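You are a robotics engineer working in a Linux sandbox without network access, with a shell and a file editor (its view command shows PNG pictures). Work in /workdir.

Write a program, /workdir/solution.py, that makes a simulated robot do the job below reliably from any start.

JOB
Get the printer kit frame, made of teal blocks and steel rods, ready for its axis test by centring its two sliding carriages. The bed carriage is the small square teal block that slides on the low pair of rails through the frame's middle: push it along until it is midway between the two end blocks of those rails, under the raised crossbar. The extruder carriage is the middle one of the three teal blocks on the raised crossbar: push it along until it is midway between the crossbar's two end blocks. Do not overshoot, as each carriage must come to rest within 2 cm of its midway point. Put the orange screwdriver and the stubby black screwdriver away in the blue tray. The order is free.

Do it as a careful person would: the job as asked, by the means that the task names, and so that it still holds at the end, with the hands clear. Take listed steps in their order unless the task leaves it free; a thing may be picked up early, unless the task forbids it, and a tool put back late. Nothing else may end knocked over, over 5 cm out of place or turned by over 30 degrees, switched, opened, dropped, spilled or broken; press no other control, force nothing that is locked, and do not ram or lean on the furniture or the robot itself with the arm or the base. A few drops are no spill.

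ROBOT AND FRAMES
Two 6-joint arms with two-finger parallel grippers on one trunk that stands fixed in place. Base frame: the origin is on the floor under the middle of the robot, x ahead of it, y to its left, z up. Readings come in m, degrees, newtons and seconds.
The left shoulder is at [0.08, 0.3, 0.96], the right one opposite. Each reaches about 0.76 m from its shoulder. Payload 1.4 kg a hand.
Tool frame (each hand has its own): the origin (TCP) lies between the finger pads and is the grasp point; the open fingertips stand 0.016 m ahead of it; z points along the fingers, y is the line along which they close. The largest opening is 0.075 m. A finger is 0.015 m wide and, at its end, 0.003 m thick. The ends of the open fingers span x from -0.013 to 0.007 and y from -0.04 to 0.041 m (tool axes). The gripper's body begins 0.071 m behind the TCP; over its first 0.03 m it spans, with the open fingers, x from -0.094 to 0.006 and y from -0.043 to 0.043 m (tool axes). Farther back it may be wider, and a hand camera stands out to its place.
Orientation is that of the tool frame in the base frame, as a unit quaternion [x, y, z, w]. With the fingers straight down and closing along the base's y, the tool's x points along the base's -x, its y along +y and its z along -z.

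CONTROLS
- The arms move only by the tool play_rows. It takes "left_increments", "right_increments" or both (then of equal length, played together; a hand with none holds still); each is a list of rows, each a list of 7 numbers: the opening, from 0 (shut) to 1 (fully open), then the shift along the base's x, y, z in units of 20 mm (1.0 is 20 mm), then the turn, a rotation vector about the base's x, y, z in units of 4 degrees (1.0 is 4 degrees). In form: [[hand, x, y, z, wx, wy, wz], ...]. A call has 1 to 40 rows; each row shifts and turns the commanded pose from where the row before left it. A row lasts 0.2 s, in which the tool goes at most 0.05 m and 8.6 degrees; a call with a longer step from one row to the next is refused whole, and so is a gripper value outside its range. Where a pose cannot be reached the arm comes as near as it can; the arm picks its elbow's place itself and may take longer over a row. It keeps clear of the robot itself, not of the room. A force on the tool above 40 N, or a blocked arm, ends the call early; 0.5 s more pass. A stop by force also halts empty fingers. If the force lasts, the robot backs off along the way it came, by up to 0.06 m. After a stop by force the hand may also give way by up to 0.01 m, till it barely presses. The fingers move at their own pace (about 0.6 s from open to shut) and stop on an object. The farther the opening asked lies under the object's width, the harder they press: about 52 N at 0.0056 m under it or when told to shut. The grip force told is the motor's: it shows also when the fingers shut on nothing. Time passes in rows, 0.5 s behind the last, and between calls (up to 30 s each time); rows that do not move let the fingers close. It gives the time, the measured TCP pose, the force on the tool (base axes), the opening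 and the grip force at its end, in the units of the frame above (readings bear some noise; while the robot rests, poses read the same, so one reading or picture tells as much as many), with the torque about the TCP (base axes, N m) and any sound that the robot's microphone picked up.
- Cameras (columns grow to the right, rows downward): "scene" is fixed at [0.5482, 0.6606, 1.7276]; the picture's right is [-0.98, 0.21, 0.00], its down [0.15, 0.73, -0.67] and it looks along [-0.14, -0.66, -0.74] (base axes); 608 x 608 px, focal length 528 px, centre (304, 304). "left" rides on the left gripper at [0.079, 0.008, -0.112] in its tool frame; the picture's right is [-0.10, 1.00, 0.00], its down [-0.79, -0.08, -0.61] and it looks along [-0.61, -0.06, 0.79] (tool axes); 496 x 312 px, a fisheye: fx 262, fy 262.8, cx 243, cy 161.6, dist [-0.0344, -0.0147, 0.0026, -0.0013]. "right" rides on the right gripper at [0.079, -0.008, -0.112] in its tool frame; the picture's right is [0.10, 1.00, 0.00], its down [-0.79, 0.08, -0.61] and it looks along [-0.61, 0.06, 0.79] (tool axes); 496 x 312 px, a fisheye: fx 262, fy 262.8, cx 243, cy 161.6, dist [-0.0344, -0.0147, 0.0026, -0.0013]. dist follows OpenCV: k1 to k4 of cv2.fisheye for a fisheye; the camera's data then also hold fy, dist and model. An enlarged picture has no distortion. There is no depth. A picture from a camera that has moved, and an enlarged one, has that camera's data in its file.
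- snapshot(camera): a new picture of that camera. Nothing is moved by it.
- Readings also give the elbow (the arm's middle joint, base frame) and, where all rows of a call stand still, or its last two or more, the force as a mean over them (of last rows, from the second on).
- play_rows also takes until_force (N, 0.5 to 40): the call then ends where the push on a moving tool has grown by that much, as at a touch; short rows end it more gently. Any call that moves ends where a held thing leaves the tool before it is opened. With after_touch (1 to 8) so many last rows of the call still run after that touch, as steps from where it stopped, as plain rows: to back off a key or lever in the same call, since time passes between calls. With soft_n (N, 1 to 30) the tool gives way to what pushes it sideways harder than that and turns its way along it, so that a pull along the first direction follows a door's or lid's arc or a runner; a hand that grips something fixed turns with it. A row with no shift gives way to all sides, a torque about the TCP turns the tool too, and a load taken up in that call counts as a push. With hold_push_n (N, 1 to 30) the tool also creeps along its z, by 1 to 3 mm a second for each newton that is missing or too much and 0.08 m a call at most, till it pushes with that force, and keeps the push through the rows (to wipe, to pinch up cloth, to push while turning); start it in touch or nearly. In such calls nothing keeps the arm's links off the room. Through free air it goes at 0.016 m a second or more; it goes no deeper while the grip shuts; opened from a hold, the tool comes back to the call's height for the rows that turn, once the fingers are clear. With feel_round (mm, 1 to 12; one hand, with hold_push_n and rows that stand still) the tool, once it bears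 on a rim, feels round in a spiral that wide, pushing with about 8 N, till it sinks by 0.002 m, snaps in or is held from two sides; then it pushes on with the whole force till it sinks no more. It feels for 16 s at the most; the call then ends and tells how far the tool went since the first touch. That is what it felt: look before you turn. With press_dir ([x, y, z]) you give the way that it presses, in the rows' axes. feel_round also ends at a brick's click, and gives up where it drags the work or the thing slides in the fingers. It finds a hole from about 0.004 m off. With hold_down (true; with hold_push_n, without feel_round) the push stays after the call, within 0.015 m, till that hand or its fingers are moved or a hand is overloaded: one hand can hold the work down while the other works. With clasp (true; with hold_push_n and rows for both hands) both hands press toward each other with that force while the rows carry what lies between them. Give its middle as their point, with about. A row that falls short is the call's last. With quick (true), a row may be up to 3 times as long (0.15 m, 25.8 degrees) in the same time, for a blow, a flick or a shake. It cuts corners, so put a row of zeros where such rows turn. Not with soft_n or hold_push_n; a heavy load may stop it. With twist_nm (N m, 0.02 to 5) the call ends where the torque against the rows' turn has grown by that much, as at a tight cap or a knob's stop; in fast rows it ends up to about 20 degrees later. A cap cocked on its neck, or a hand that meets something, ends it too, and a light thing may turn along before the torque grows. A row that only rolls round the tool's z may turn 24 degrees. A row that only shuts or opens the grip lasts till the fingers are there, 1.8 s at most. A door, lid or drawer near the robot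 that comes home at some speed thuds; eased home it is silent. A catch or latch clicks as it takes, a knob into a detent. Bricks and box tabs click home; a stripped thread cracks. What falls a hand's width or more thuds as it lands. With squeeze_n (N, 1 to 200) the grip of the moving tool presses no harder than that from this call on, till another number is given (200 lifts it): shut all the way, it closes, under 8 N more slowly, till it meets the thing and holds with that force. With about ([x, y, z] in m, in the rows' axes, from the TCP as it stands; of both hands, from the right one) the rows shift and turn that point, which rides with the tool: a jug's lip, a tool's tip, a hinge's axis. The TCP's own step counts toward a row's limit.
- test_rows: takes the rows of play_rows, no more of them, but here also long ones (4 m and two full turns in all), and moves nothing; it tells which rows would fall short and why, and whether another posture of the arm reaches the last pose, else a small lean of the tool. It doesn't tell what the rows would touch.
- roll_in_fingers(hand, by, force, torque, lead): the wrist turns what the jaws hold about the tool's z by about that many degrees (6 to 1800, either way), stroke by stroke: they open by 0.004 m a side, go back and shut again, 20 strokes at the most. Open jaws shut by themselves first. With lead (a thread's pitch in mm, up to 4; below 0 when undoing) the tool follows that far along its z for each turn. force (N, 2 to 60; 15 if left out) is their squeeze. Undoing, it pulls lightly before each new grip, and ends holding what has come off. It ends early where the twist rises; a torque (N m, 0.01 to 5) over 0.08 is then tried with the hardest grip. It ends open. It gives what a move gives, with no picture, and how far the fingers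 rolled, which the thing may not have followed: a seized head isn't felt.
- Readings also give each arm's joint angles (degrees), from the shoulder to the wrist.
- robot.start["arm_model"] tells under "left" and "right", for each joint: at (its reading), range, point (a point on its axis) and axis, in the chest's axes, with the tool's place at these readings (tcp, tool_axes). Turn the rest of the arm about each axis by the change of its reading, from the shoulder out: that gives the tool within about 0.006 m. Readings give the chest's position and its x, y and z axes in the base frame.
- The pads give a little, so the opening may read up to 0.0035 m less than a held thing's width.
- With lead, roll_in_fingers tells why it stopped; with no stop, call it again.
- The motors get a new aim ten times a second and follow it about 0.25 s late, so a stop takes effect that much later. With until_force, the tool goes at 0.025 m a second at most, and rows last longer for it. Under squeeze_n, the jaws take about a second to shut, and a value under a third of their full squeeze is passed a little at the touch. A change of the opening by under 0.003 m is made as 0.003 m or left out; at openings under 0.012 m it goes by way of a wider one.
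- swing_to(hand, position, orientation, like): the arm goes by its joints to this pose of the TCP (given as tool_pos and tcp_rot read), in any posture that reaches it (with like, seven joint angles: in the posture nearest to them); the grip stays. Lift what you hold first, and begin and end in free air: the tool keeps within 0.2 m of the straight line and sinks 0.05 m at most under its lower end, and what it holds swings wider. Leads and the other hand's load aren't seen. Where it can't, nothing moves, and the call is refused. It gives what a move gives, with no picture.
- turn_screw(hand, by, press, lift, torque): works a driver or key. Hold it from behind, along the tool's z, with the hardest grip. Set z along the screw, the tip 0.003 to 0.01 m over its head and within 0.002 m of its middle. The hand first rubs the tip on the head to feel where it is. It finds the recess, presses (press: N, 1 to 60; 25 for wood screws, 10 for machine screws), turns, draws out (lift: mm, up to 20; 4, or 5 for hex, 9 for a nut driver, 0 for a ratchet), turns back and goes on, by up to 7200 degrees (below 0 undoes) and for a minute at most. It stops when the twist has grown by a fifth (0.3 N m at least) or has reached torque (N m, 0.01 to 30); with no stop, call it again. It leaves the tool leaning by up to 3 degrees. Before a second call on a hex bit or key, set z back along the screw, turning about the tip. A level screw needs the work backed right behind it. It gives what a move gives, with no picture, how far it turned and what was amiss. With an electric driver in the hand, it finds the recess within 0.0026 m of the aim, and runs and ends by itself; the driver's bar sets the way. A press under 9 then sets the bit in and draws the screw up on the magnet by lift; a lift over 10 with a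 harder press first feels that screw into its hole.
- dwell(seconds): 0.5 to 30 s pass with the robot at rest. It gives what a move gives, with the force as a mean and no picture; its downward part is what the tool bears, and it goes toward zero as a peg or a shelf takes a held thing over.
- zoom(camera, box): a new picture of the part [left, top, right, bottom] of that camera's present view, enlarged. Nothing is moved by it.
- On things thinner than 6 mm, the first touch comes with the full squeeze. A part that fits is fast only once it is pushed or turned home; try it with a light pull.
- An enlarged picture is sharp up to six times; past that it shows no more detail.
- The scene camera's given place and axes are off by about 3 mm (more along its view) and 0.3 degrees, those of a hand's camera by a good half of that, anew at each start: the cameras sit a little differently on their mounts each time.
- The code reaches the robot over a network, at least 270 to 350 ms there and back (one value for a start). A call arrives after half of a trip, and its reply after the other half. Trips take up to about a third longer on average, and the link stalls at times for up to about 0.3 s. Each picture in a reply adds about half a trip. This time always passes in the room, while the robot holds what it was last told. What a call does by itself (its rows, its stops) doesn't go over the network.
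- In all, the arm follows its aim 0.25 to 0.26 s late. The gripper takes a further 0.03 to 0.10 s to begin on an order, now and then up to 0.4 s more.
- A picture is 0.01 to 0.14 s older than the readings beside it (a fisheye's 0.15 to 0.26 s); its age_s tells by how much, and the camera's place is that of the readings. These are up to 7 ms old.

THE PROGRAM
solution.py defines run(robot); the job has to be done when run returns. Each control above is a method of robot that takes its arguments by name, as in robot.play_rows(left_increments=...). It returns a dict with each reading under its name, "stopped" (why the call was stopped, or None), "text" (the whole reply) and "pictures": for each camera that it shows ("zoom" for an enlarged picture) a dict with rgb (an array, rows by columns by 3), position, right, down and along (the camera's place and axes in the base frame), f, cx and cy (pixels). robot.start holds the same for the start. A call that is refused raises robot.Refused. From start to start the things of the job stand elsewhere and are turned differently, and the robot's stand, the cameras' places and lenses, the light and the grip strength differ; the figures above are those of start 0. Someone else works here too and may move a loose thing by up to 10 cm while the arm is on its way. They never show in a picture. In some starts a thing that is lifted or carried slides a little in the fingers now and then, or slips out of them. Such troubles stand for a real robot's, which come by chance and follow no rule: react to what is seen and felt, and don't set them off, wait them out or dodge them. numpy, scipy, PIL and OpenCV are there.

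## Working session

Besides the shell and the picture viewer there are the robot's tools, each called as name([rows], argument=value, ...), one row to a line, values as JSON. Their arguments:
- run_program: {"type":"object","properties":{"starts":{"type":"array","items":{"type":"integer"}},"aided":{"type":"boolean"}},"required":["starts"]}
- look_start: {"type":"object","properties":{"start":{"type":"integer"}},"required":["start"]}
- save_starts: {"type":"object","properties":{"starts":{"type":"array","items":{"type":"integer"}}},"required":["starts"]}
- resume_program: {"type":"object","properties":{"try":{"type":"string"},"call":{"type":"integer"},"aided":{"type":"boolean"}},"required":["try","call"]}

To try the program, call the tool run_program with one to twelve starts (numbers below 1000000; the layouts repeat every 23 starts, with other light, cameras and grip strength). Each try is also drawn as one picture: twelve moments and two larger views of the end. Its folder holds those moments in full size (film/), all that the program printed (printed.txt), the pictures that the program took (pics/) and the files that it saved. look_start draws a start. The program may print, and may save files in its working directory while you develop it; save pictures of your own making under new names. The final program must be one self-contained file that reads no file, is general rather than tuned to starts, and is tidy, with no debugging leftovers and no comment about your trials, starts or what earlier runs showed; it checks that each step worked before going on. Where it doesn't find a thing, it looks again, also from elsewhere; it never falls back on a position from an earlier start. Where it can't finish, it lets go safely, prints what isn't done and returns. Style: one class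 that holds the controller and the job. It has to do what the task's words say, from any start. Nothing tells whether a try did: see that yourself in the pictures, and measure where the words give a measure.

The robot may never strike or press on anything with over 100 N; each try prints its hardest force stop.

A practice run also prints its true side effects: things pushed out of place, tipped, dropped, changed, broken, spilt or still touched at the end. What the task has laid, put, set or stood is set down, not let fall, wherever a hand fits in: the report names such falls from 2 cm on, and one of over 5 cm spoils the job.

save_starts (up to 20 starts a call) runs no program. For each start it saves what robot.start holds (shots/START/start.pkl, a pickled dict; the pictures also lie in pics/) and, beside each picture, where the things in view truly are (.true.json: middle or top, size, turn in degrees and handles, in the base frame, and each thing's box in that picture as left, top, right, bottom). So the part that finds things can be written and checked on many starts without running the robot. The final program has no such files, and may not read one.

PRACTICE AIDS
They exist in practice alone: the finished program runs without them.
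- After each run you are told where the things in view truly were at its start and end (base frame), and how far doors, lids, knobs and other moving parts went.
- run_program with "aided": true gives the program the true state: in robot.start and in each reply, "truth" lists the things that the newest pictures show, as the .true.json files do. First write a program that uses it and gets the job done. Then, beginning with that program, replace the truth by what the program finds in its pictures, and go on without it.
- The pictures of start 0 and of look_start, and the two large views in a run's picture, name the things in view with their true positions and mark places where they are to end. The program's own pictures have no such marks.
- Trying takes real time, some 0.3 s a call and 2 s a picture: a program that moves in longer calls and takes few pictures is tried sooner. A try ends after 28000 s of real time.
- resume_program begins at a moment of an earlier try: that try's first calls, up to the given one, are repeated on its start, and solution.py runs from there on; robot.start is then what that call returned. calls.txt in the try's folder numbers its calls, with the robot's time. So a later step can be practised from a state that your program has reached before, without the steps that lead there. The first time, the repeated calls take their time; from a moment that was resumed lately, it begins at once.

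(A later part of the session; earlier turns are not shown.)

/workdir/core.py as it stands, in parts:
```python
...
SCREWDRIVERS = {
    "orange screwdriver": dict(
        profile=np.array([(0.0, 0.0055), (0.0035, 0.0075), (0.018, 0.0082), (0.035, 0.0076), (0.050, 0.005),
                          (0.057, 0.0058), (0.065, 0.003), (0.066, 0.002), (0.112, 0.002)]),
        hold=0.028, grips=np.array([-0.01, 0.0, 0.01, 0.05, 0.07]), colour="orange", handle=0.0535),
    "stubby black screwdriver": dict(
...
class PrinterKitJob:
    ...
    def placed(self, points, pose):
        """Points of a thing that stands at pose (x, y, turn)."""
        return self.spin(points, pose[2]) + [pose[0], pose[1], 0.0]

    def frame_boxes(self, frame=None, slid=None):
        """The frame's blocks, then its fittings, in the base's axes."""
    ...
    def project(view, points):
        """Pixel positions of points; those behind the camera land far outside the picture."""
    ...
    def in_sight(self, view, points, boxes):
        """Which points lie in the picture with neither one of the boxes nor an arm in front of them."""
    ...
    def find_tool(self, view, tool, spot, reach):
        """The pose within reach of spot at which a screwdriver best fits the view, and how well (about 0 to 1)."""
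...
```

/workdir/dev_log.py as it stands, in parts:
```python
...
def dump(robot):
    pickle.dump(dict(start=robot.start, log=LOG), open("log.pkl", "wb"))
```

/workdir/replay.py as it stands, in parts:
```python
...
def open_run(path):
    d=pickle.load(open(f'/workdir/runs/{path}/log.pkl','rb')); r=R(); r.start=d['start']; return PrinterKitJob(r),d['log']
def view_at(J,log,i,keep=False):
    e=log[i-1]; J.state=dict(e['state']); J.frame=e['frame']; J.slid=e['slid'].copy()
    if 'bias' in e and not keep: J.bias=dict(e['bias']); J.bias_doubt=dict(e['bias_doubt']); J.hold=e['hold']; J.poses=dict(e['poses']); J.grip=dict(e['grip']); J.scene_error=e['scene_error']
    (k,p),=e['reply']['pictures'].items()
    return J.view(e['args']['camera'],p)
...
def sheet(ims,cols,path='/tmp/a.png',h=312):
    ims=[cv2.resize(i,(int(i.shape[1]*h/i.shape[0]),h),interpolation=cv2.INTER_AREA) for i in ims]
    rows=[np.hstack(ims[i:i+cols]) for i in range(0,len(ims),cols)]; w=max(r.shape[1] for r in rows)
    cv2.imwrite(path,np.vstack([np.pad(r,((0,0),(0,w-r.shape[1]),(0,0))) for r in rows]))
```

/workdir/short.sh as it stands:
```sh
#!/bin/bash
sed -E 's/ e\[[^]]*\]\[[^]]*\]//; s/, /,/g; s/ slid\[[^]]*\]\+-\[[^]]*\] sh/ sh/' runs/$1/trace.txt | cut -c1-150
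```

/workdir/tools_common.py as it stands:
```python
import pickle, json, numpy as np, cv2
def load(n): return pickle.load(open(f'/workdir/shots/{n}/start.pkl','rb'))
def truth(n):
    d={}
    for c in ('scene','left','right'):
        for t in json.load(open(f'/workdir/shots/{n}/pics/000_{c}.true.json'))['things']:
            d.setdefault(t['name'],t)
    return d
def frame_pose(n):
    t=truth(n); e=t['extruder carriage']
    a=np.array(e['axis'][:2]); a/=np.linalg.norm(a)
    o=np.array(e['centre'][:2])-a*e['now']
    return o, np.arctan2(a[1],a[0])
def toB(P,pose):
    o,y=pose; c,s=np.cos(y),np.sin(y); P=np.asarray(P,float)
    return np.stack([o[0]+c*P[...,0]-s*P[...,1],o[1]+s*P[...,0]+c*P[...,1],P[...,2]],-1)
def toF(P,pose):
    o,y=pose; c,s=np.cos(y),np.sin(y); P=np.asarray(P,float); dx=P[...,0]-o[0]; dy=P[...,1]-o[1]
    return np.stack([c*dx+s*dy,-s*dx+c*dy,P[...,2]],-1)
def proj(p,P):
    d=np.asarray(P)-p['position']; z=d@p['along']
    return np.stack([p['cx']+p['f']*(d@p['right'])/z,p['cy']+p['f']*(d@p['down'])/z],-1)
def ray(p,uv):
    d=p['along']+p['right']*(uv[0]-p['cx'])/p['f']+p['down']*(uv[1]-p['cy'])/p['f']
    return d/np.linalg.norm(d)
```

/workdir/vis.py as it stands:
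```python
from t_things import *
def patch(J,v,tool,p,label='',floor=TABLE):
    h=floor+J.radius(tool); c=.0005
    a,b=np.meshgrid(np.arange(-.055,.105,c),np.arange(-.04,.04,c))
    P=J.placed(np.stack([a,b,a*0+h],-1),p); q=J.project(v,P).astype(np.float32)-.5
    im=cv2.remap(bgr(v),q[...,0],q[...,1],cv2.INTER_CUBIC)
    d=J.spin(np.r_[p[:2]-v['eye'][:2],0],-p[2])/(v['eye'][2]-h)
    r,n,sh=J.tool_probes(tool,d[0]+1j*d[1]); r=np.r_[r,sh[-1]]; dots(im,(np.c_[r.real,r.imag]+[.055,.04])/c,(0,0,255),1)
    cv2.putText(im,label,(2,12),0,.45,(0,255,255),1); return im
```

View /workdir/runs/013_start70/film.png

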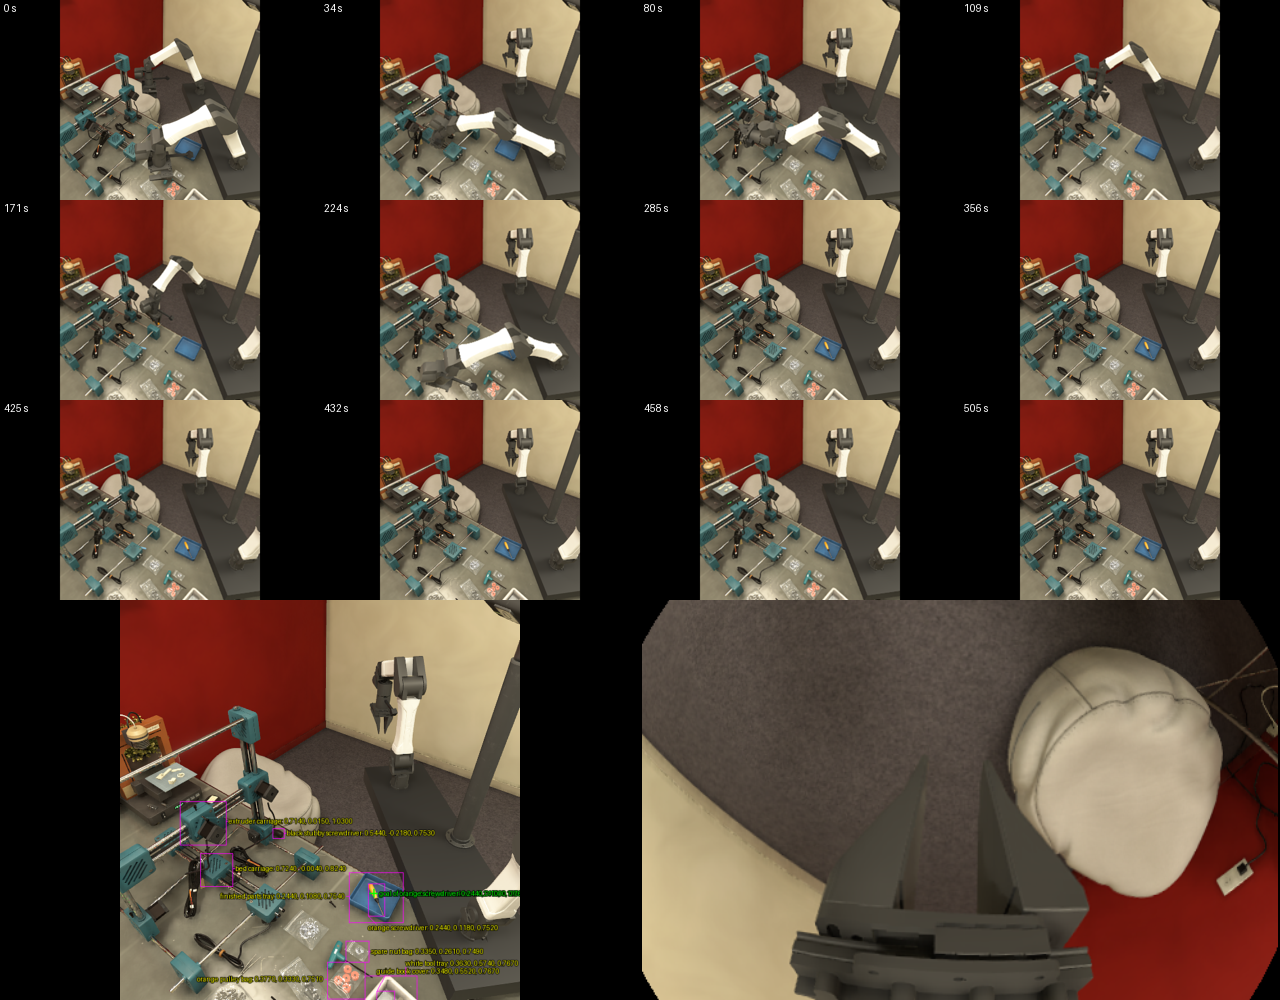

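```bash
cd /workdir && ./short.sh 013_start73 | grep -v "glide" | sed -n '28,190p' | grep -v "sight\|gauge" | cut -c1-120
```

```text
 45 SEARCH blue tray t 91
 47 tray s [330,100] [261,142,180] 0.93 [0,0,0]
 47 SEARCH orange screwdriver t 91
 49 tool s orange [350,40] 0.14 [461,-35,125] 0.3
 50 tool s orange [590,260] 0.14 [721,185,142] 0.28
 51 tool s orange [410,-180] 0.14 [464,-37,126] 0.3
 52 tool s orange [350,260] 0.14 None 0.0
 53 tool s orange [590,-260] 0.14 [531,-192,33] 0.28
 54 tool s orange [590,400] 0.14 [588,488,283] 0.28
 55 tool s orange [350,-400] 0.14 None 0.0
 56 tool s orange [590,40] 0.14 [606,-69,319] 0.46
 57 tool s orange [170,-180] 0.14 None 0.0
 58 travel r [507,-316,860] t 108
 59 tool r orange [550,-280] 0.14 [603,-369,132] 0.25
 60 travel r [596,-373,852] t 112
 61 tool r orange [590,-420] 0.14 None 0.0
 62 travel r [412,-164,844] t 118
 63 tool r orange [470,-100] 0.14 [412,-101,313] 0.9
 63 GRASP orange screwdriver right [ 0.16  0.   -0.99] -1.0 [-4,0,8] 8 0.37 [0. 0. 1.] stopover None cpu 1.6
 64 grip r 0.37 28 0.0
 65 travel r [407,-94,824] t 128
 66 tool r orange [412,-101] 0.02 [412,-101,315] 0.57
 66 tool r orange [412,-101] 0.14 [412,-101,315] 0.57
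 68 tool r orange [412,-101] 0.02 [410,-100,316] 0.66
 68 tool r orange [412,-101] 0.14 [410,-100,316] 0.66
 71 tool r orange [410,-100] 0.02 [410,-99,314] 0.7
 73   touch r [2,1,-5] z 756 F [-2,-1,6] 2.9 
 74 grip r 0.27 20 0.2
 75   touch r [0,0,0] z 756 F [0,-1,7] 1.8 
 76 grip r 0.0 15 50.7
 78 travel r [290,124,833] t 155
 79 tray r [261,142] [249,149,1] 0.91 [0,0,0]
 81 tray r [249,149] [250,148,0] 0.91 [0,0,-1]
 81 LAY [270,133,139] [273,130,761] [-0.12  0.1  -0.99] tray [250,148,0]
 88   touch r [0,0,-1] z 763 F [-2,-4,4] 2.5 
 89 grip r 0.32 24 0.7
 91 tray r [250,148] [252,147,0] 0.91 [0,0,0]
 91 tool r orange [272,132] 0.02 [265,128,140] 0.72
 91 PUT_AWAY stubby black screwdriver t 172
 91 SEARCH blue tray t 172
 93 travel r [63,-559,957] t 182
 95 tray s [252,147] [261,142,180] 0.93 [0,0,0]
 95 SEARCH stubby black screwdriver t 182
 97 tool s dark [350,40] 0.14 [285,124,144] 0.5
 98 tool s dark [590,260] 0.14 [651,256,313] 0.6
 99 tool s dark [410,-180] 0.14 [525,-209,313] 0.46
100 tool s dark [350,260] 0.14 [285,124,144] 0.52
101 tool s dark [590,-260] 0.14 [524,-209,309] 0.47
102 tool s dark [590,400] 0.14 [652,256,313] 0.58
103 tool s dark [350,-400] 0.14 [332,-272,69] 0.45
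104 tool s dark [590,40] 0.14 [542,129,51] 0.54
105 tool s dark [170,-180] 0.14 [290,-43,332] 0.35
106 travel l [523,289,870] t 208
107 tool l dark [590,200] 0.14 [656,244,317] 0.75
107 GRASP stubby black screwdriver left [ 0.45  0.19 -0.87] -0.9 [-15,-1,7] 13 0.6 [-0.45 -0.19  0.87] stopover None cpu
108 grip l 0.6 45 0.0
109 travel l [618,263,814] t 214
110 tool l dark [656,244] 0.02 [674,230,134] 0.55
110 tool l dark [656,244] 0.14 [675,230,134] 0.56
110 UNFINISHED it kept being found elsewhere
110 GRASP stubby black screwdriver left [-0.31 -0.29 -0.9 ] 1.0 [51,2,5] 2 0.33 [0.31 0.29 0.9 ] stopover None cpu 0.6
111 grip l 0.33 24 0.1
112 travel l [612,267,811] t 219
113 tool l dark [674,230] 0.02 [675,235,141] 0.57
113 tool l dark [674,230] 0.14 [645,245,317] 0.61
115 tool l dark [675,235] 0.02 [651,241,316] 0.55
115 tool l dark [675,235] 0.14 [645,246,324] 0.59
115 UNFINISHED it kept being found elsewhere
115 GRASP stubby black screwdriver left [ 0.45  0.19 -0.87] -0.9 [-15,-1,7] 13 0.6 [-0.45 -0.19  0.87] stopover None cpu
116 grip l 0.6 45 0.0
117 travel l [608,259,798] t 228
118 tool l dark [651,241] 0.02 [666,242,163] 0.51
118 tool l dark [651,241] 0.14 [666,242,163] 0.51
118 UNFINISHED it kept being found elsewhere
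118 GRASP stubby black screwdriver left [-0.59  0.25 -0.77] 0.8 [10,-3,8] 13 0.6 [ 0.59 -0.25  0.77] stopover None cpu 0
119 grip l 0.6 45 0.1
120 travel l [631,271,822] t 234
121 tool l dark [666,242] 0.02 [664,237,139] 0.62
121 tool l dark [666,242] 0.14 [664,237,139] 0.62
121 UNFINISHED it kept being found elsewhere
121 GRASP stubby black screwdriver left [-0.45 -0.19 -0.87] 0.9 [33,1,6] 9 0.52 [0.45 0.19 0.87] stopover None cpu 0.7
122 grip l 0.52 39 0.0
123 travel l [611,269,800] t 241
124 tool l dark [664,237] 0.02 [657,241,314] 0.57
124 tool l dark [664,237] 0.14 [657,241,314] 0.57
124 UNFINISHED it kept being found elsewhere
124 GRASP stubby black screwdriver left [ 0.59  0.08 -0.8 ] -0.8 [-7,-1,5] 13 0.6 [-0.59 -0.08  0.8 ] stopover None cpu 
125 grip l 0.6 45 0.0
126 travel l [620,266,809] t 247
127 tool l dark [657,241] 0.02 [670,236,135] 0.5
127 tool l dark [657,241] 0.14 [670,236,135] 0.5
127 UNFINISHED it kept being found elsewhere
127 GRASP stubby black screwdriver left [-0.45 -0.19 -0.87] 0.9 [33,1,6] 9 0.52 [0.45 0.19 0.87] stopover None cpu 0.6
128 grip l 0.52 39 0.0
129 travel l [622,272,820] t 252
130 tool l dark [670,236] 0.02 [653,242,314] 0.55
130 tool l dark [670,236] 0.14 [653,242,314] 0.55
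130 UNFINISHED it kept being found elsewhere
130 GRASP stubby black screwdriver left [ 0.45  0.19 -0.87] -0.9 [-15,-1,7] 13 0.6 [-0.45 -0.19  0.87] stopover None cpu
131 grip l 0.6 45 0.0
132 travel l [616,264,815] t 257
133 tool l dark [653,242] 0.02 [660,244,329] 0.5
133 tool l dark [653,242] 0.14 [660,244,329] 0.5
136 tool l dark [660,244] 0.02 [664,238,139] 0.6
136 tool l dark [660,244] 0.14 [664,238,139] 0.6
136 UNFINISHED it kept being found elsewhere
136 UNFINISHED it kept being found elsewhere
137 travel l [55,546,945] t 271
139 PUT_AWAY orange screwdriver t 271
139 SEARCH blue tray t 271
141 tray s [261,142] [261,142,180] 0.93 [0,0,0]
141 SEARCH orange screwdriver t 271
143 tool s orange [274,124] 0.02 [276,123,138] 0.87
143 PUT_AWAY stubby black screwdriver t 271
143 SEARCH blue tray t 271
145 tray s [261,142] [261,142,180] 0.93 [0,0,0]
145 SEARCH stubby black screwdriver t 271
147 tool s dark [664,238] 0.02 [651,255,314] 0.57
147 tool s dark [590,240] 0.14 [651,255,316] 0.57
147 GRASP stubby black screwdriver left [ 0.45  0.19 -0.87] -0.9 [-7,-1,7] 13 0.6 [-0.45 -0.19  0.87] stopover None cpu 
148 grip l 0.6 45 0.0
149 travel l [619,271,818] t 288
150 tool l dark [651,255] 0.02 [663,238,337] 0.47
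150 tool l dark [651,255] 0.14 [674,230,133] 0.49
150 UNFINISHED it kept being found elsewhere
150 GRASP stubby black screwdriver left [ 0.59 -0.17 -0.79] -0.8 [-8,1,6] 13 0.6 [-0.59  0.17  0.79] stopover None cpu 0
151 grip l 0.6 45 0.0
152 travel l [625,263,807] t 294
153 tool l dark [663,238] 0.02 [658,243,317] 0.63
153 tool l dark [663,238] 0.14 [658,243,317] 0.63
153 UNFINISHED it lies too near other things
153 GRASP stubby black screwdriver left [ 0.59  0.08 -0.8 ] -0.8 [-7,-1,5] 13 0.6 [-0.59 -0.08  0.8 ] stopover None cpu 
154 grip l 0.6 45 0.2
155 travel l [622,269,793] t 300
156 tool l dark [658,243] 0.02 [653,242,317] 0.51
156 tool l dark [658,243] 0.14 [649,246,316] 0.5
158 tool l dark [653,242] 0.02 [657,242,313] 0.51
```

View /workdir/runs/013_start73/film.png

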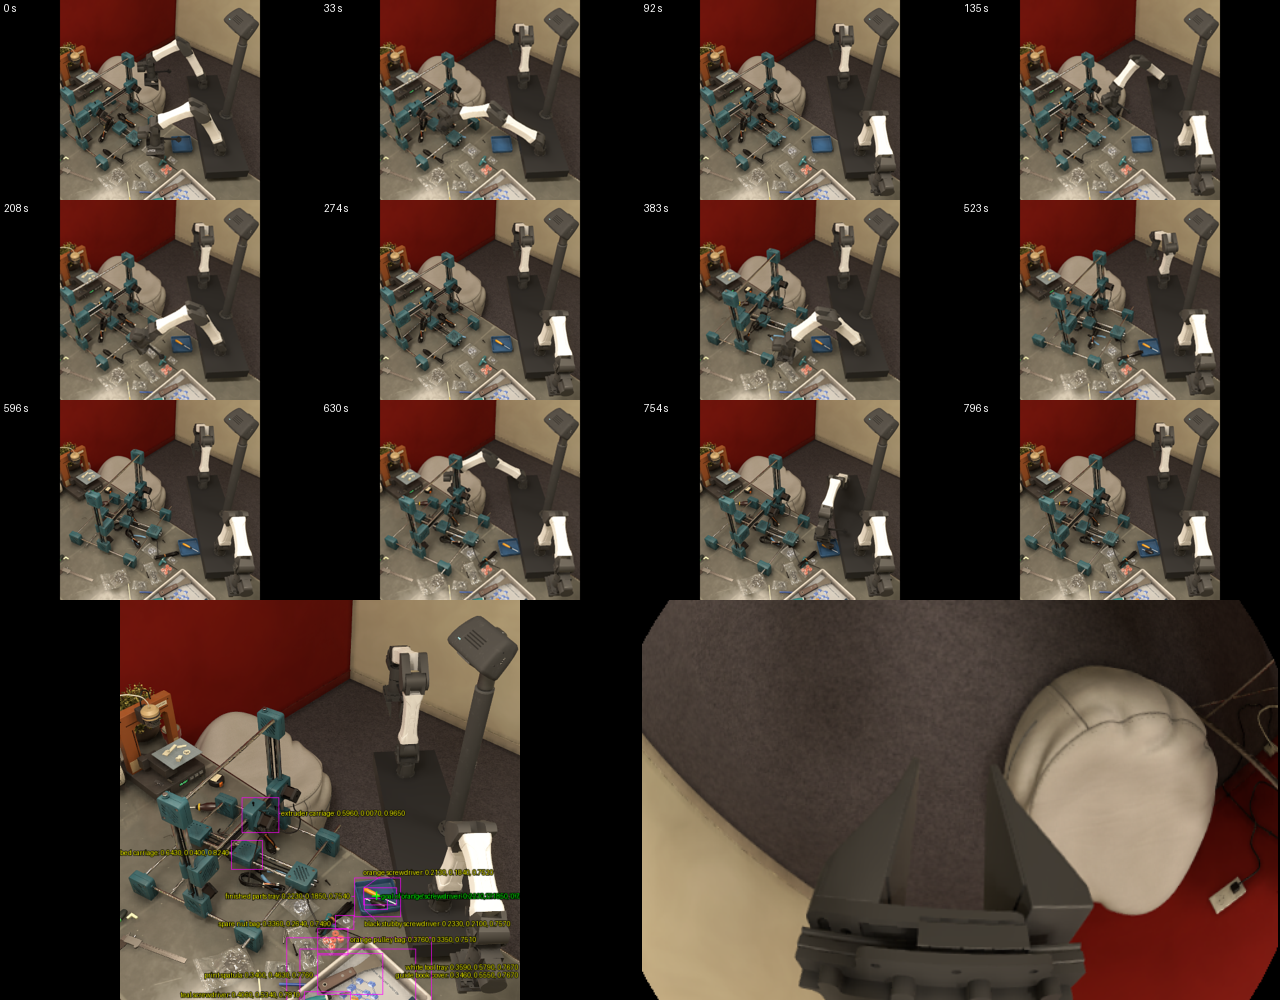

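```bash
cd /workdir && cat show.py; ./short.sh 013_start74 | grep "tool . dark\|UNFIN" | head -24 | cut -c1-100; for r in runs/01[0-3]*; do echo $r $(grep "tool [lr] dark" $r/trace.txt | head -12 | awk '{print $1":"$NF}' | tr '\n' ' '); done
```

```text
from replay import *
import sys
run=sys.argv[1]; J,log=open_run(run); ims=[]
for a in sys.argv[2:]:
    i=int(a); v=view_at(J,log,i); fit=J.register(v,J.slid,.012); v2=J.nudged(v,fit["error"]*fit["good"]); im=overlay(J,v2,fit['slid'])
    for col,spot,reach,p,m,vv in log[i-1].get('finds',[]):
        if p is not None:
            q=J.project(dict(v,**vv),J.placed(np.array([[-.02,0,.75],[.05,0,.75]]),p)).astype(int); cv2.arrowedLine(im,tuple(q[0].tolist()),tuple(q[1].tolist()),(0,255,0),1); cv2.putText(im,f'{m:.2f}',tuple(q[1].tolist()),0,.45,(0,255,0),1)
    cv2.putText(im,f"{i} {fit['met']}/{fit['due']}",(2,14),0,.5,(0,255,255),1); ims.append(im)
sheet(ims,3 if len(ims)!=4 else 2,h=340)
101 tool s dark [350,120] 0.14 [274,139,122] 0.6
102 tool s dark [550,300] 0.14 [655,335,313] 0.67
105 tool l dark [655,335] 0.02 [677,319,136] 0.53
105 tool l dark [655,335] 0.14 [677,319,136] 0.53
105 UNFINISHED it kept being found elsewhere
108 tool l dark [677,319] 0.02 [687,315,161] 0.57
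108 tool l dark [677,319] 0.14 [687,315,160] 0.58
108 UNFINISHED it kept being found elsewhere
111 tool l dark [687,315] 0.02 [664,322,317] 0.59
111 tool l dark [687,315] 0.14 [664,322,317] 0.59
111 UNFINISHED it kept being found elsewhere
114 tool l dark [664,322] 0.02 [678,312,150] 0.5
114 tool l dark [664,322] 0.14 [678,312,150] 0.5
114 UNFINISHED it kept being found elsewhere
117 tool l dark [678,312] 0.02 [686,315,162] 0.58
117 tool l dark [678,312] 0.14 [686,315,162] 0.58
120 tool l dark [686,315] 0.02 [664,326,334] 0.56
120 tool l dark [686,315] 0.14 [655,328,335] 0.6
120 UNFINISHED it kept being found elsewhere
123 tool l dark [664,326] 0.02 [664,321,317] 0.64
123 tool l dark [664,326] 0.14 [664,321,317] 0.64
123 UNFINISHED it lies too near other things
126 tool l dark [664,321] 0.02 [679,315,138] 0.54
126 tool l dark [664,321] 0.14 [679,315,138] 0.54
runs/010_start24 95:0.59 98:0.8 101:0.9 103:0.89 106:0.87 117:0.61 117:0.61 120:0.65 120:0.65 123:0.57 123:0.61 140:0.71
runs/010_start34 152:0.7 155:0.7 158:0.64 158:0.64 169:0.79 172:0.84 175:0.85 193:0.85 195:0.88 198:0.81 216:0.52 216:0.54
runs/010_start39 97:0.73 100:0.32 100:0.79 103:0.91 105:0.91 108:0.86 124:0.75
runs/010_start44 100:0.75 103:0.8 106:0.88 109:0.8 124:0.76
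runs/011_start24 102:0.57 105:0.46 108:0.57 110:0.82 113:0.0 113:0.43 119:0.7 122:0.88 125:0.89 127:0.89 145:0.62 145:0.65
runs/011_start34 101:0.86 104:0.91 107:0.87 140:0.46 140:0.62
runs/011_start42 101:0.46 104:0.75 107:0.42 107:0.42 114:0.88 116:0.91 119:0.4 119:0.43 126:0.63 126:0.63 129:0.41 129:0.39
runs/011_start43 101:0.77 104:0.85 107:0.88 110:0.87 130:0.59 130:0.59
runs/012_start25 106:0.87 109:0.81 112:0.79 134:0.64 134:0.63
runs/012_start29 108:0.63 111:0.7 115:0.87 118:0.89 121:0.78 142:0.69
runs/012_start30 116:0.87 119:0.85 122:0.81 142:0.84
runs/012_start32 105:0.73 108:0.86 111:0.9 114:0.89 134:0.71
runs/012_start33 94:0.51 97:0.7 100:0.8 103:0.87 106:0.71 125:0.9
runs/012_start37 124:0.68 127:0.58 127:0.58 130:0.61 130:0.61 133:0.46 133:0.5 139:0.62 139:0.62 142:0.56 142:0.56 145:0.55
runs/012_start42 92:0.74 97:0.89 99:0.9 101:0.89 118:0.7 124:0.78 127:0.81 130:0.78 144:0.76 147:0.84 150:0.76 169:0.56
runs/012_start45 108:0.67 111:0.7 113:0.65 113:0.65 116:0.7 137:0.58 137:0.59
runs/013_start34 109:0.92 111:0.89 114:0.84 135:0.74
runs/013_start37 107:0.55 109:0.62 111:0.68 114:0.23 114:0.91 117:0.9 120:0.86 123:0.77 143:0.74
runs/013_start69 121:0.79 124:0.9 126:0.9 129:0.9 147:0.72
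runs/013_start70 104:0.75 118:0.32 118:0.33 124:0.39 124:0.39 130:0.0 130:0.26 136:0.27 136:0.28 142:0.3 142:0.31 148:0.29
runs/013_start73 107:0.75 110:0.55 110:0.56 113:0.57 113:0.61 115:0.55 115:0.59 118:0.51 118:0.51 121:0.62 121:0.62 124:0.57
runs/013_start74 105:0.53 105:0.53 108:0.57 108:0.58 111:0.59 111:0.59 114:0.5 114:0.5 117:0.58 117:0.58 120:0.56 120:0.6
```

```bash
cd /workdir && cat replay.py && cat > /tmp/crop.py <<'E'
import sys; sys.path.insert(0,'/workdir')
from replay import *
ims=[]
for spec in sys.argv[1:]:
    run,i=spec.split(':'); i=int(i)
    J,log=open_run(run); v=view_at(J,log,i)
    col,spot,reach,p,m,vv=[f for f in log[i-1]['finds']][-1]
    v=dict(v,**vv)
    pts=J.placed(np.array([[x,y,.753] for x in (-.05,.08) for y in (-.05,.05)]),p); q=J.project(v,pts); c=q.mean(0); w=max(np.ptp(q,axis=0))/2
    M=np.array([[150/w,0,150-150/w*c[0]],[0,150/w,150-150/w*c[1]]])
    im=cv2.warpAffine(v['rgb'][...,::-1].copy(),M,(300,300),flags=cv2.INTER_CUBIC)
    im=(255*(im/255.)**0.7).astype(np.uint8)
    for e in (-.025,.06):
        q=J.project(v,J.placed(np.array([[e,0,.753]]),p))[0]; q=M@np.r_[q,1]; cv2.circle(im,tuple(q.astype(int).tolist()),3,(0,255,0) if e>0 else (0,0,255),1)
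    cv2.putText(im,f"{run[-2:]}:{i} {m:.2f}",(2,14),0,.5,(0,255,255),1); ims.append(im)
sheet(ims,4,h=300)
E
python /tmp/crop.py 013_start70:104 013_start73:107 013_start73:121 013_start74:102 013_start74:123 013_start37:109 013_start37:111 013_start37:117 013_start69:121 013_start69:124 013_start34:109 013_start73:101
```

```text
import sys,time
from tools_common import *
from core import *
np.set_printoptions(suppress=True,precision=3,linewidth=170)
class R: pass
def open_run(path):
    d=pickle.load(open(f'/workdir/runs/{path}/log.pkl','rb')); r=R(); r.start=d['start']; return PrinterKitJob(r),d['log']
def view_at(J,log,i,keep=False):
    e=log[i-1]; J.state=dict(e['state']); J.frame=e['frame']; J.slid=e['slid'].copy()
    if 'bias' in e and not keep: J.bias=dict(e['bias']); J.bias_doubt=dict(e['bias_doubt']); J.hold=e['hold']; J.poses=dict(e['poses']); J.grip=dict(e['grip']); J.scene_error=e['scene_error']
    (k,p),=e['reply']['pictures'].items()
    return J.view(e['args']['camera'],p)
def bgr(v,g=.75): return np.ascontiguousarray((255*(v['rgb'][...,::-1]/255)**g).astype(np.uint8))
def dots(im,q,c=(0,0,255),r=1):
    for u in q:
        if np.abs(u).max()<5000: cv2.circle(im,(int(u[0]),int(u[1])),r,c,-1)
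def overlay(J,v,slid=None):
    im=bgr(v); b=J.frame_boxes(slid=slid); o,p,n=J.box_outline(b[:14],v['eye']); P=J.on_boxes(b,o,p); k=J.in_sight(v,J.on_boxes(b,o,p+.003*n),b)
    dots(im,J.project(v,P[k])); return im
def sheet(ims,cols,path='/tmp/a.png',h=312):
    ims=[cv2.resize(i,(int(i.shape[1]*h/i.shape[0]),h),interpolation=cv2.INTER_AREA) for i in ims]
    rows=[np.hstack(ims[i:i+cols]) for i in range(0,len(ims),cols)]; w=max(r.shape[1] for r in rows)
    cv2.imwrite(path,np.vstack([np.pad(r,((0,0),(0,w-r.shape[1]),(0,0))) for r in rows]))
```

View /tmp/a.png

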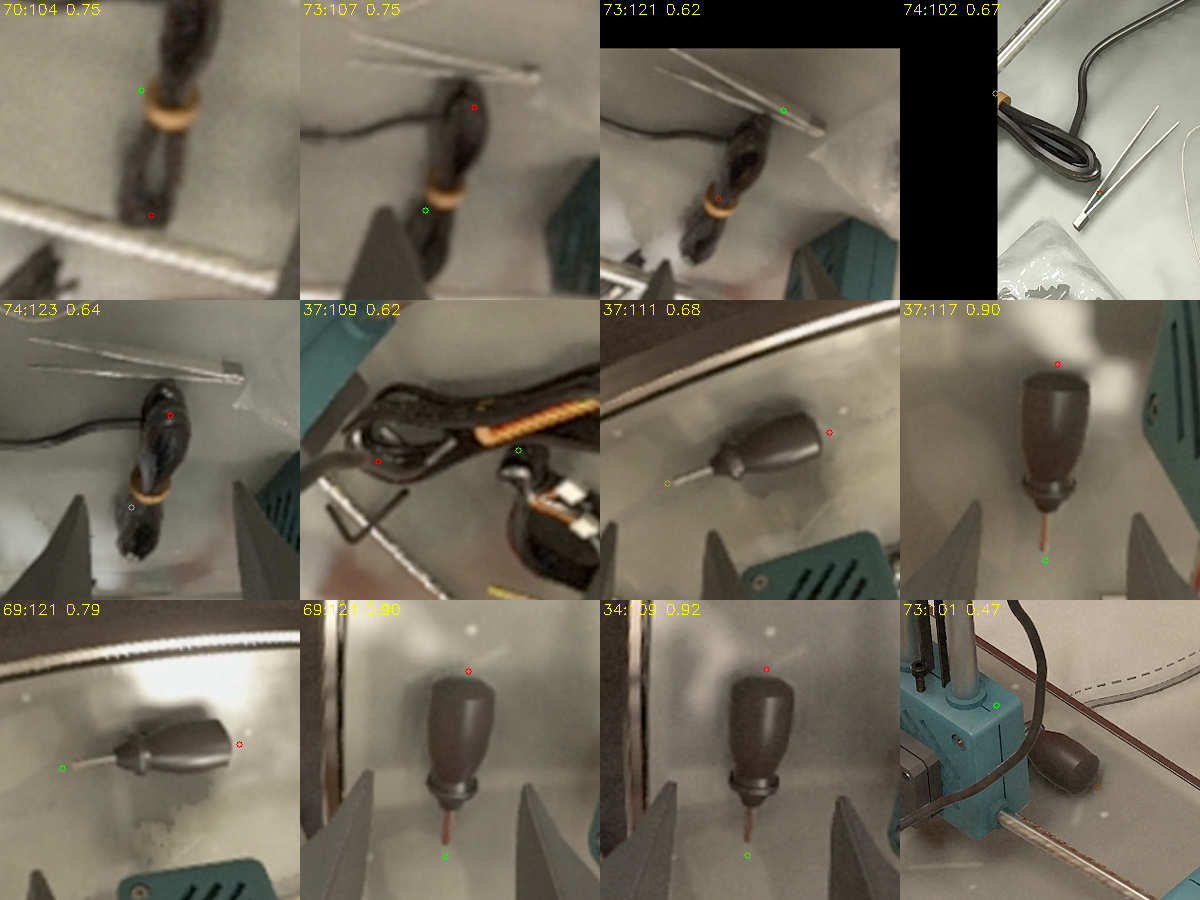

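```bash
cd /workdir && cat tools_common.py data.py | head -90; ls shots | tr '\n' ' '; ls runs/013_start70; python - <<'E'
import json,glob,numpy as np
f=sorted(glob.glob('/workdir/shots/1/**/*.true.json',recursive=True))[0]; print(f); d=json.load(open(f)); print(str(d)[:700])
E
```

```text
import pickle, json, numpy as np, cv2
def load(n): return pickle.load(open(f'/workdir/shots/{n}/start.pkl','rb'))
def truth(n):
    d={}
    for c in ('scene','left','right'):
        for t in json.load(open(f'/workdir/shots/{n}/pics/000_{c}.true.json'))['things']:
            d.setdefault(t['name'],t)
    return d
def frame_pose(n):
    t=truth(n); e=t['extruder carriage']
    a=np.array(e['axis'][:2]); a/=np.linalg.norm(a)
    o=np.array(e['centre'][:2])-a*e['now']
    return o, np.arctan2(a[1],a[0])
def toB(P,pose):
    o,y=pose; c,s=np.cos(y),np.sin(y); P=np.asarray(P,float)
    return np.stack([o[0]+c*P[...,0]-s*P[...,1],o[1]+s*P[...,0]+c*P[...,1],P[...,2]],-1)
def toF(P,pose):
    o,y=pose; c,s=np.cos(y),np.sin(y); P=np.asarray(P,float); dx=P[...,0]-o[0]; dy=P[...,1]-o[1]
    return np.stack([c*dx+s*dy,-s*dx+c*dy,P[...,2]],-1)
def proj(p,P):
    d=np.asarray(P)-p['position']; z=d@p['along']
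    return np.stack([p['cx']+p['f']*(d@p['right'])/z,p['cy']+p['f']*(d@p['down'])/z],-1)
def ray(p,uv):
    d=p['along']+p['right']*(uv[0]-p['cx'])/p['f']+p['down']*(uv[1]-p['cy'])/p['f']
    return d/np.linalg.norm(d)
from vis import *
import glob
TN = {"stubby black screwdriver": "black stubby screwdriver", "orange screwdriver": "orange screwdriver"}
NAME={'dark':"stubby black screwdriver",'orange':"orange screwdriver"}
def cases(pattern='00[78]*'):
    for path in sorted(glob.glob(f'/workdir/runs/{pattern}/log.pkl')):
        run=path.split('/')[-2]; n=int(run.split('start')[1])%23; J,log=open_run(run); T={}
        for i,e in enumerate(log,1):
            for t in e['reply'].get('truth') or []: T[t['name']]=t
            if not e.get('finds'): continue
            v=dict(view_at(J,log,i),**e['finds'][0][5]); poses={}
            for name,tool in SCREWDRIVERS.items():
                t=T.get(TN[name])
                if t is None: poses[name]=(true_pose(n,name),TABLE); continue
                y=np.radians(t['yaw']); poses[name]=(np.r_[t['centre'][:2]-(tool['profile'][-1,0]/2-tool['hold'])*np.array([np.cos(y),np.sin(y)]),y],t['foot_top_z'][0])
            yield run,i,J,v,e['finds'],poses
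if __name__=='__main__':
    name=NAME[sys.argv[1]]; tool=SCREWDRIVERS[name]; ims=[]
    for run,i,J,v,finds,poses in cases():
        t,fl=poses[name]
        if not any(f[0]==sys.argv[1] for f in finds) or not J.in_sight(v,np.array([[*t[:2],.76]]),J.frame_boxes()[:1])[0]: continue
        p,m=J.find_tool(v,tool,t,.015,fl)
        if p is None: p=t
        ims.append(patch(J,v,tool,p,f'{run[2:3]}.{run[9:]}#{i}{v["name"][0]} {m:.2f} {err(p,t)}',fl))
    print(len(ims)); sheet(ims[:48],6,h=135)
0 1 10 11 12 13 14 15 16 17 18 19 2 20 21 22 23 24 25 26 27 28 29 3 30 31 32 33 34 35 36 37 38 39 4 5 6 7 8 9 calls.txt
film
film.png
log.pkl
pics
printed.txt
solution.py
trace.txt
/workdir/shots/1/pics/000_left.true.json
{'time_s': 0.0, 'things': [{'name': 'black stubby screwdriver', 'centre': [0.544, -0.218, 0.753], 'size': [0.072, 0.026, 0.026], 'yaw': -45.0, 'tilt': 0, 'foot_top_z': [0.74, 0.766], 'box': [-1, 183, 11, 206]}, {'name': 'finished parts tray', 'centre': [0.244, 0.108, 0.754], 'size': [0.13, 0.12, 0.028], 'yaw': 141.0, 'tilt': 0, 'foot_top_z': [0.74, 0.768], 'box': [-26, -104, 147, 87]}, {'name': 'orange screwdriver', 'centre': [0.438, -0.113, 0.748], 'size': [0.112, 0.016, 0.016], 'yaw': -45.0, 'tilt': 0, 'foot_top_z': [0.74, 0.756], 'box': [1, 120, 10, 142]}, {'name': 'bed carriage', 'centre': [0.667, 0.047, 0.824], 'handles': [[0.667, 0.047, 0.836]], 'moves': 'slides', 'axis': [0.74, -0.67,
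```

```bash
cd /workdir && python - <<'E'
from tools_common import *
np.set_printoptions(suppress=True,precision=3,linewidth=170)
S={}
for n in range(40):
    t=truth(n); P=frame_pose(n)
    for k,v in t.items():
        if 'size' in v: S.setdefault(k,[]).append(np.r_[toF(v['centre'],P)[:2],v['size'],v['foot_top_z'][1]])
    if n<23:
        tr=t['finished parts tray']; print(n,P[0].round(3),round(np.degrees(P[1])),'trayF',toF(tr['centre'],P)[:2],round(tr['yaw']-np.degrees(P[1]))%180, end=' | ' if n%2==0 else '\n')
print()
for k,v in S.items():
    v=np.array(v)
    if v[:,5].max()>0.775: print(k,len(v),v.mean(0),v[:,:2].std(0).max().round(3))
E
cat vis.py ev.py fitw.py | head -80
```

```text
0 [0.704 0.076] 45 trayF [-0.244  0.384] 167 | 1 [0.704 0.005] 45 trayF [-0.253  0.398] 96
2 [ 0.502 -0.494] 0 trayF [-0.237  0.514] 54 | 3 [0.704 0.005] 45 trayF [-0.205  0.46 ] 16
4 [0.704 0.005] 45 trayF [-0.209  0.414] 135 | 5 [0.704 0.076] 45 trayF [-0.256  0.378] 115
6 [0.704 0.217] 45 trayF [-0.194  0.445] 105 | 7 [ 0.552 -0.544] 0 trayF [-0.254  0.495] 109
8 [0.704 0.005] 45 trayF [-0.235  0.455] 0 | 9 [ 0.552 -0.494] 0 trayF [-0.214  0.418] 118
10 [0.704 0.076] 45 trayF [-0.2    0.438] 121 | 11 [0.704 0.076] 45 trayF [-0.207  0.451] 71
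12 [0.704 0.005] 45 trayF [-0.249  0.318] 97 | 13 [ 0.552 -0.544] 0 trayF [-0.197  0.516] 36
14 [ 0.552 -0.544] 0 trayF [-0.238  0.397] 19 | 15 [0.704 0.005] 45 trayF [-0.232  0.336] 84
16 [ 0.552 -0.494] 0 trayF [-0.215  0.432] 151 | 17 [ 0.552 -0.494] 0 trayF [-0.215  0.425] 95
18 [0.704 0.005] 45 trayF [-0.263  0.363] 116 | 19 [0.704 0.076] 45 trayF [-0.184  0.488] 102
20 [0.704 0.076] 45 trayF [-0.2    0.448] 58 | 21 [ 0.602 -0.494] 0 trayF [-0.26   0.511] 91
22 [0.704 0.005] 45 trayF [-0.216  0.409] 38 | 
print spatula 14 [0.066 0.581 0.195 0.046 0.016 0.784] 0.0
maroon nut driver 14 [-0.102 -0.278  0.111  0.036  0.036  0.776] 0.0
plate cleaner spray 8 [0.178 0.859 0.099 0.052 0.225 0.965] 0.0
printed wheel 1 [-0.194 -0.457  0.028  0.028  0.008  0.879] 0.0
from t_things import *
def patch(J,v,tool,p,label='',floor=TABLE):
    h=floor+J.radius(tool); c=.0005
    a,b=np.meshgrid(np.arange(-.055,.105,c),np.arange(-.04,.04,c))
    P=J.placed(np.stack([a,b,a*0+h],-1),p); q=J.project(v,P).astype(np.float32)-.5
    im=cv2.remap(bgr(v),q[...,0],q[...,1],cv2.INTER_CUBIC)
    d=J.spin(np.r_[p[:2]-v['eye'][:2],0],-p[2])/(v['eye'][2]-h)
    r,n,sh=J.tool_probes(tool,d[0]+1j*d[1]); r=np.r_[r,sh[-1]]; dots(im,(np.c_[r.real,r.imag]+[.055,.04])/c,(0,0,255),1)
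    cv2.putText(im,label,(2,12),0,.45,(0,255,255),1); return im
from data import *
def work(a):
    pat,col=a; name=NAME[col]; tool=SCREWDRIVERS[name]; rows=[]
    for run,i,J,v,finds,poses in cases(pat):
        v,_=(J.register(v,J.slid,.003)); t,fl=poses[name]
        if fl>.75: continue
        fl=TABLE+(.004 if fl>.742 else 0); spot=np.r_[finds[-1][1][:2],0]; lab=f'{run[1:3]}.{run[9:]}#{i}{v["name"][0]}'
        t0=time.time(); p,m=J.find_tool(v,tool,spot,.14); dt=time.time()-t0
        near=p is not None and np.linalg.norm(p[:2]-t[:2])<.04
        if p is not None and not near: rows.append(dict(y=0,m=m,im=patch(J,v,tool,p,f'{lab} {m:.2f}'),dt=dt))
        d=np.r_[t[:2],.75]-v['eye']
        if np.linalg.norm(d[:2])<1.4*-d[2] and (v['name']=='scene' or np.linalg.norm(d)<.36) and J.in_sight(v,J.placed(np.array([[0,0,.755],[-.015,0,.755],[.025,0,.755]]),t),J.frame_boxes()).sum()>1:
            p,m=J.find_tool(v,tool,t,.025,fl)
            if p is not None: rows.append(dict(y=1,m=m,e=err(p,t),im=patch(J,v,tool,p,f'{lab} {m:.2f} {err(p,t)}',fl),dt=dt,cam=v['name'],fl=fl))
    return rows
if __name__=='__main__':
    from multiprocessing import Pool
    col=sys.argv[1]; runs=sorted(p.split('/')[-2] for p in glob.glob('runs/00[789]*/log.pkl')+glob.glob('runs/01*/log.pkl'))
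    with Pool(2) as p: rows=sum(p.map(work,[(r,col) for r in runs],1),[])
    P=sorted([r for r in rows if r['y']],key=lambda r:r['m']); N=sorted([r for r in rows if not r['y']],key=lambda r:-r['m'])
    bad=[r for r in P if abs(r['e'][2])>12]
    print(len(P),np.percentile([r['m'] for r in P],[0,5,10,25,50,90]),len(N),np.array([N[k]['m'] for k in (0,1,3,10,30) if k<len(N)]),'bad',[(round(float(r['m']),2),r['e'][2]) for r in bad],np.mean([r['dt'] for r in rows]))
    sheet([r['im'] for r in P[:18]+N[:12]],6,h=135,path=f'/tmp/{col}.png'); pickle.dump([{k:x for k,x in r.items() if k!='im'} for r in rows],open(f'ev_{col}.pkl','wb'))
import pickle,sys,numpy as np
from scipy.optimize import minimize
np.set_printoptions(suppress=True,precision=2,linewidth=200)
from exp import NAMES
rows=[r for r in pickle.load(open('rows.pkl','rb')) if r['y']==0 or (r['F'][3]>.6 and abs(r['e'][2])<20)]
X=np.array([r['F'] for r in rows]); y=np.array([r['y'] for r in rows]); dark=np.array([r['col']=='dark' for r in rows])
def fit(use,lam=.03):
    A=np.c_[X[:,use],np.ones(len(X))]; t=2*y-1
    w=minimize(lambda w:np.logaddexp(0,-t*(A@w)).sum()+lam*(w[:-1]**2).sum(),np.zeros(A.shape[1])); return w.x,w.fun
print(NAMES); m=np.array([r['m'] for r in rows])
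for d in (1,0): print(X[(y==1)&(dark==d)].mean(0),X[(y==0)&(dark==d)&(m>np.sort(m[(y==0)&(dark==d)])[-30])].mean(0),sep='\n')
use=list(range(len(NAMES)))
while len(use)>3:
    w,f=fit(use); s=X[:,use]@w[:-1]+w[-1]; print(round(f,1),{NAMES[u]:round(float(x),1) for u,x in zip(use,w)},round(w[-1],1),*[(np.percentile(s[(y==1)&(dark==d)],[0,5,50]).round(1).tolist(),np.sort(s[(y==0)&(dark==d)])[::-1][[0,3,10]].round(1).tolist()) for d in (1,0)])
    use=min(([u for u in use if u!=d] for d in use),key=lambda u:fit(u)[1])
```

```bash
cd /workdir && cat t_things.py | head -30; ls runs | tr '\n' ' '; cat > cand.py <<'E'
"""Collect labelled candidates (with their pictures) from all runs."""
from replay import *
import glob
TN = {"stubby black screwdriver": "black stubby screwdriver", "orange screwdriver": "orange screwdriver"}
NAME={'dark':"stubby black screwdriver",'orange':"orange screwdriver"}
def true_pose(n,name):
    t=truth(n)
    tool=SCREWDRIVERS[name]; P=frame_pose(n)
    c=toB(np.array([-.2715,-.0445 if tool['colour']=='dark' else .1045,0]),P); y=P[1]-np.pi/2
    return np.r_[c[:2]-(tool['profile'][-1,0]/2-tool['hold'])*np.array([np.cos(y),np.sin(y)]),y]
def views(run):
    n=int(run.split('start')[1])%23; J,log=open_run(run); gripped={}
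    T={k:true_pose(n,k) for k in SCREWDRIVERS}
    tray=np.array(truth(n)['finished parts tray']['centre'])
    for i,e in enumerate(log,1):
        h=e.get('hold')
        if h: gripped.setdefault(h['name'],i)
        if not e.get('finds') or len(e['finds'][0])<6: continue
        if run=='013_start73' and i>165 or run=='012_start37' and i>20 and False: break
        v=dict(view_at(J,log,i),**e['finds'][0][5])
        yield i,J,v,e,T,tray,gripped
def work(run):
    rows=[]
    for i,J,v,e,T,tray,gripped in views(run):
        for name,tool in SCREWDRIVERS.items():
            spot=np.r_[e['finds'][-1][1][:2],0]; t=T[name]; got=[]
            asked=any(f[0]==tool['colour'] for f in e['finds'])
            if not asked and (i%2 or tool['colour']=='orange'): continue
            for dx,dy in ((-1,-1),(-1,1),(1,-1),(1,1)):
                p,m=J.find_tool(v,tool,spot+.07*np.array([dx,dy,0]),.07)
                if p is None or m<.38 or any(np.hypot(*(p-q)[:2])<.02 for q in got): continue
                got.append(p); d=np.hypot(*(p-t)[:2]); da=np.degrees((p[2]-t[2]+np.pi)%(2*np.pi)-np.pi)
                kind='near' if d<.03 and name not in gripped else 'tray' if np.hypot(*(p[:2]-tray[:2]))<.075 else 'after' if d<.1 and name in gripped else 'far'
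                rows.append(dict(run=run,i=i,name=name,p=p,m=m,kind=kind,d=d,da=da,cam=v['name']))
            d=np.r_[t[:2],.75]-v['eye']
            if name not in gripped and np.linalg.norm(d[:2])<1.6*-d[2] and (v['name']=='scene' or np.linalg.norm(d)<.36) and J.in_sight(v,J.placed(np.array([[0,0,.755],[-.015,0,.755],[.025,0,.755]]),t),J.frame_boxes()).sum()>1:
                p,m=J.find_tool(v,tool,t,.025)
                if p is not None: rows.append(dict(run=run,i=i,name=name,p=p,m=m,kind='true',d=np.hypot(*(p-t)[:2]),da=np.degrees((p[2]-t[2]+np.pi)%(2*np.pi)-np.pi),cam=v['name']))
    return rows
if __name__=='__main__':
    from multiprocessing import Pool
    runs=sorted(p.split('/')[-2] for pat in sys.argv[2:] for p in glob.glob(f'runs/{pat}/log.pkl'))
    with Pool(2) as p: rows=sum(p.map(work,runs,1),[])
    pickle.dump(rows,open(sys.argv[1],'wb')); print(len(rows))
E
python - <<'E'
import sys; sys.path.insert(0,'/workdir')
from tools_common import *
for n in (1,2,7): 
    t=truth(n); P=frame_pose(n); print([toF(t[k]['centre'],P).round(4) for k in ("black stubby screwdriver","orange screwdriver") if k in t])
E
export OMP_NUM_THREADS=1 OPENBLAS_NUM_THREADS=1; time python cand.py cand1.pkl '01[0-3]*'
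```

```text
from replay import *
from t_push import job
def true_pose(n,name):
    P=frame_pose(n); tool=SCREWDRIVERS[name]; v=(-.045 if 'black' in name else .105)+tool['profile'][-1,0]/2-tool['hold']
    return np.r_[toB([-.272,v,0],P)[:2],P[1]-np.pi/2]
def err(p,t):
    if p is None: return None
    d=PrinterKitJob.spin(np.r_[p[:2]-t[:2],0],-t[2]); return (np.r_[d[:2]*1000,np.degrees((p[2]-t[2]+np.pi)%(2*np.pi)-np.pi)]).round().astype(int).tolist()
if __name__=='__main__':
    for n in (16,17,22):
        J=job(n); v=J.view('scene',pickle.load(open(f'big{n}.pkl','rb')))
        for name,tool in SCREWDRIVERS.items():
            t=true_pose(n,name); out=[]
            for off in ([0,0],[.25,0],[.25,.3],[.25,-.3],[0,.3],[0,-.3],[.25,.6]):
                t0=time.time(); p,s=J.find_tool(v,tool,t[:2]+J.spin(off+[0],J.frame[2])[:2]); out.append((round(s,2),err(p,t) if not out else ''))
            print(n,name[:6],out,round(time.time()-t0,2))
        tr=truth(n)['finished parts tray']; t=np.r_[tr['centre'][:2],np.radians(tr['yaw'])]
        p,s,e=J.find_tray(v,t+.05); print('  tray',err(p,t),round(s,2))
    for run,n in (('005_start12',12),('005_start17',17)):
        J,log=open_run(run)
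        for i in (3,8,5,10):
            v,fit=J.register(view_at(J,log,i))
            for name,tool in SCREWDRIVERS.items():
                t=true_pose(n,name); p,s=J.find_tool(v,tool,t); print(n,i,name[:6],round(s,2),err(p,t))
003_start16 003_start17 003_start22 004_start12 005_start12 005_start17 006_start12 006_start21 007_start11 007_start12 007_start16 007_start21 008_start24 008_start34 008_start39 008_start44 009_start46 009_start48 009_start52 009_start53 009_start55 009_start58 009_start67 009_start72 010_start24 010_start34 010_start39 010_start44 011_start24 011_start34 011_start42 011_start43 012_start25 012_start29 012_start30 012_start32 012_start33 012_start37 012_start42 012_start45 013_start34 013_start37 013_start69 013_start70 013_start73 013_start74 [array([-0.2712, -0.0445,  0.753 ]), array([-0.2719,  0.1047,  0.748 ])]
[array([-0.272, -0.045,  0.753]), array([-0.272,  0.105,  0.748])]
[array([-0.272, -0.045,  0.753]), array([-0.272,  0.105,  0.748])]
Still running in the background as job /tmp/bash_jobs.1000/dd6188a58dcc (pid 4969).
```

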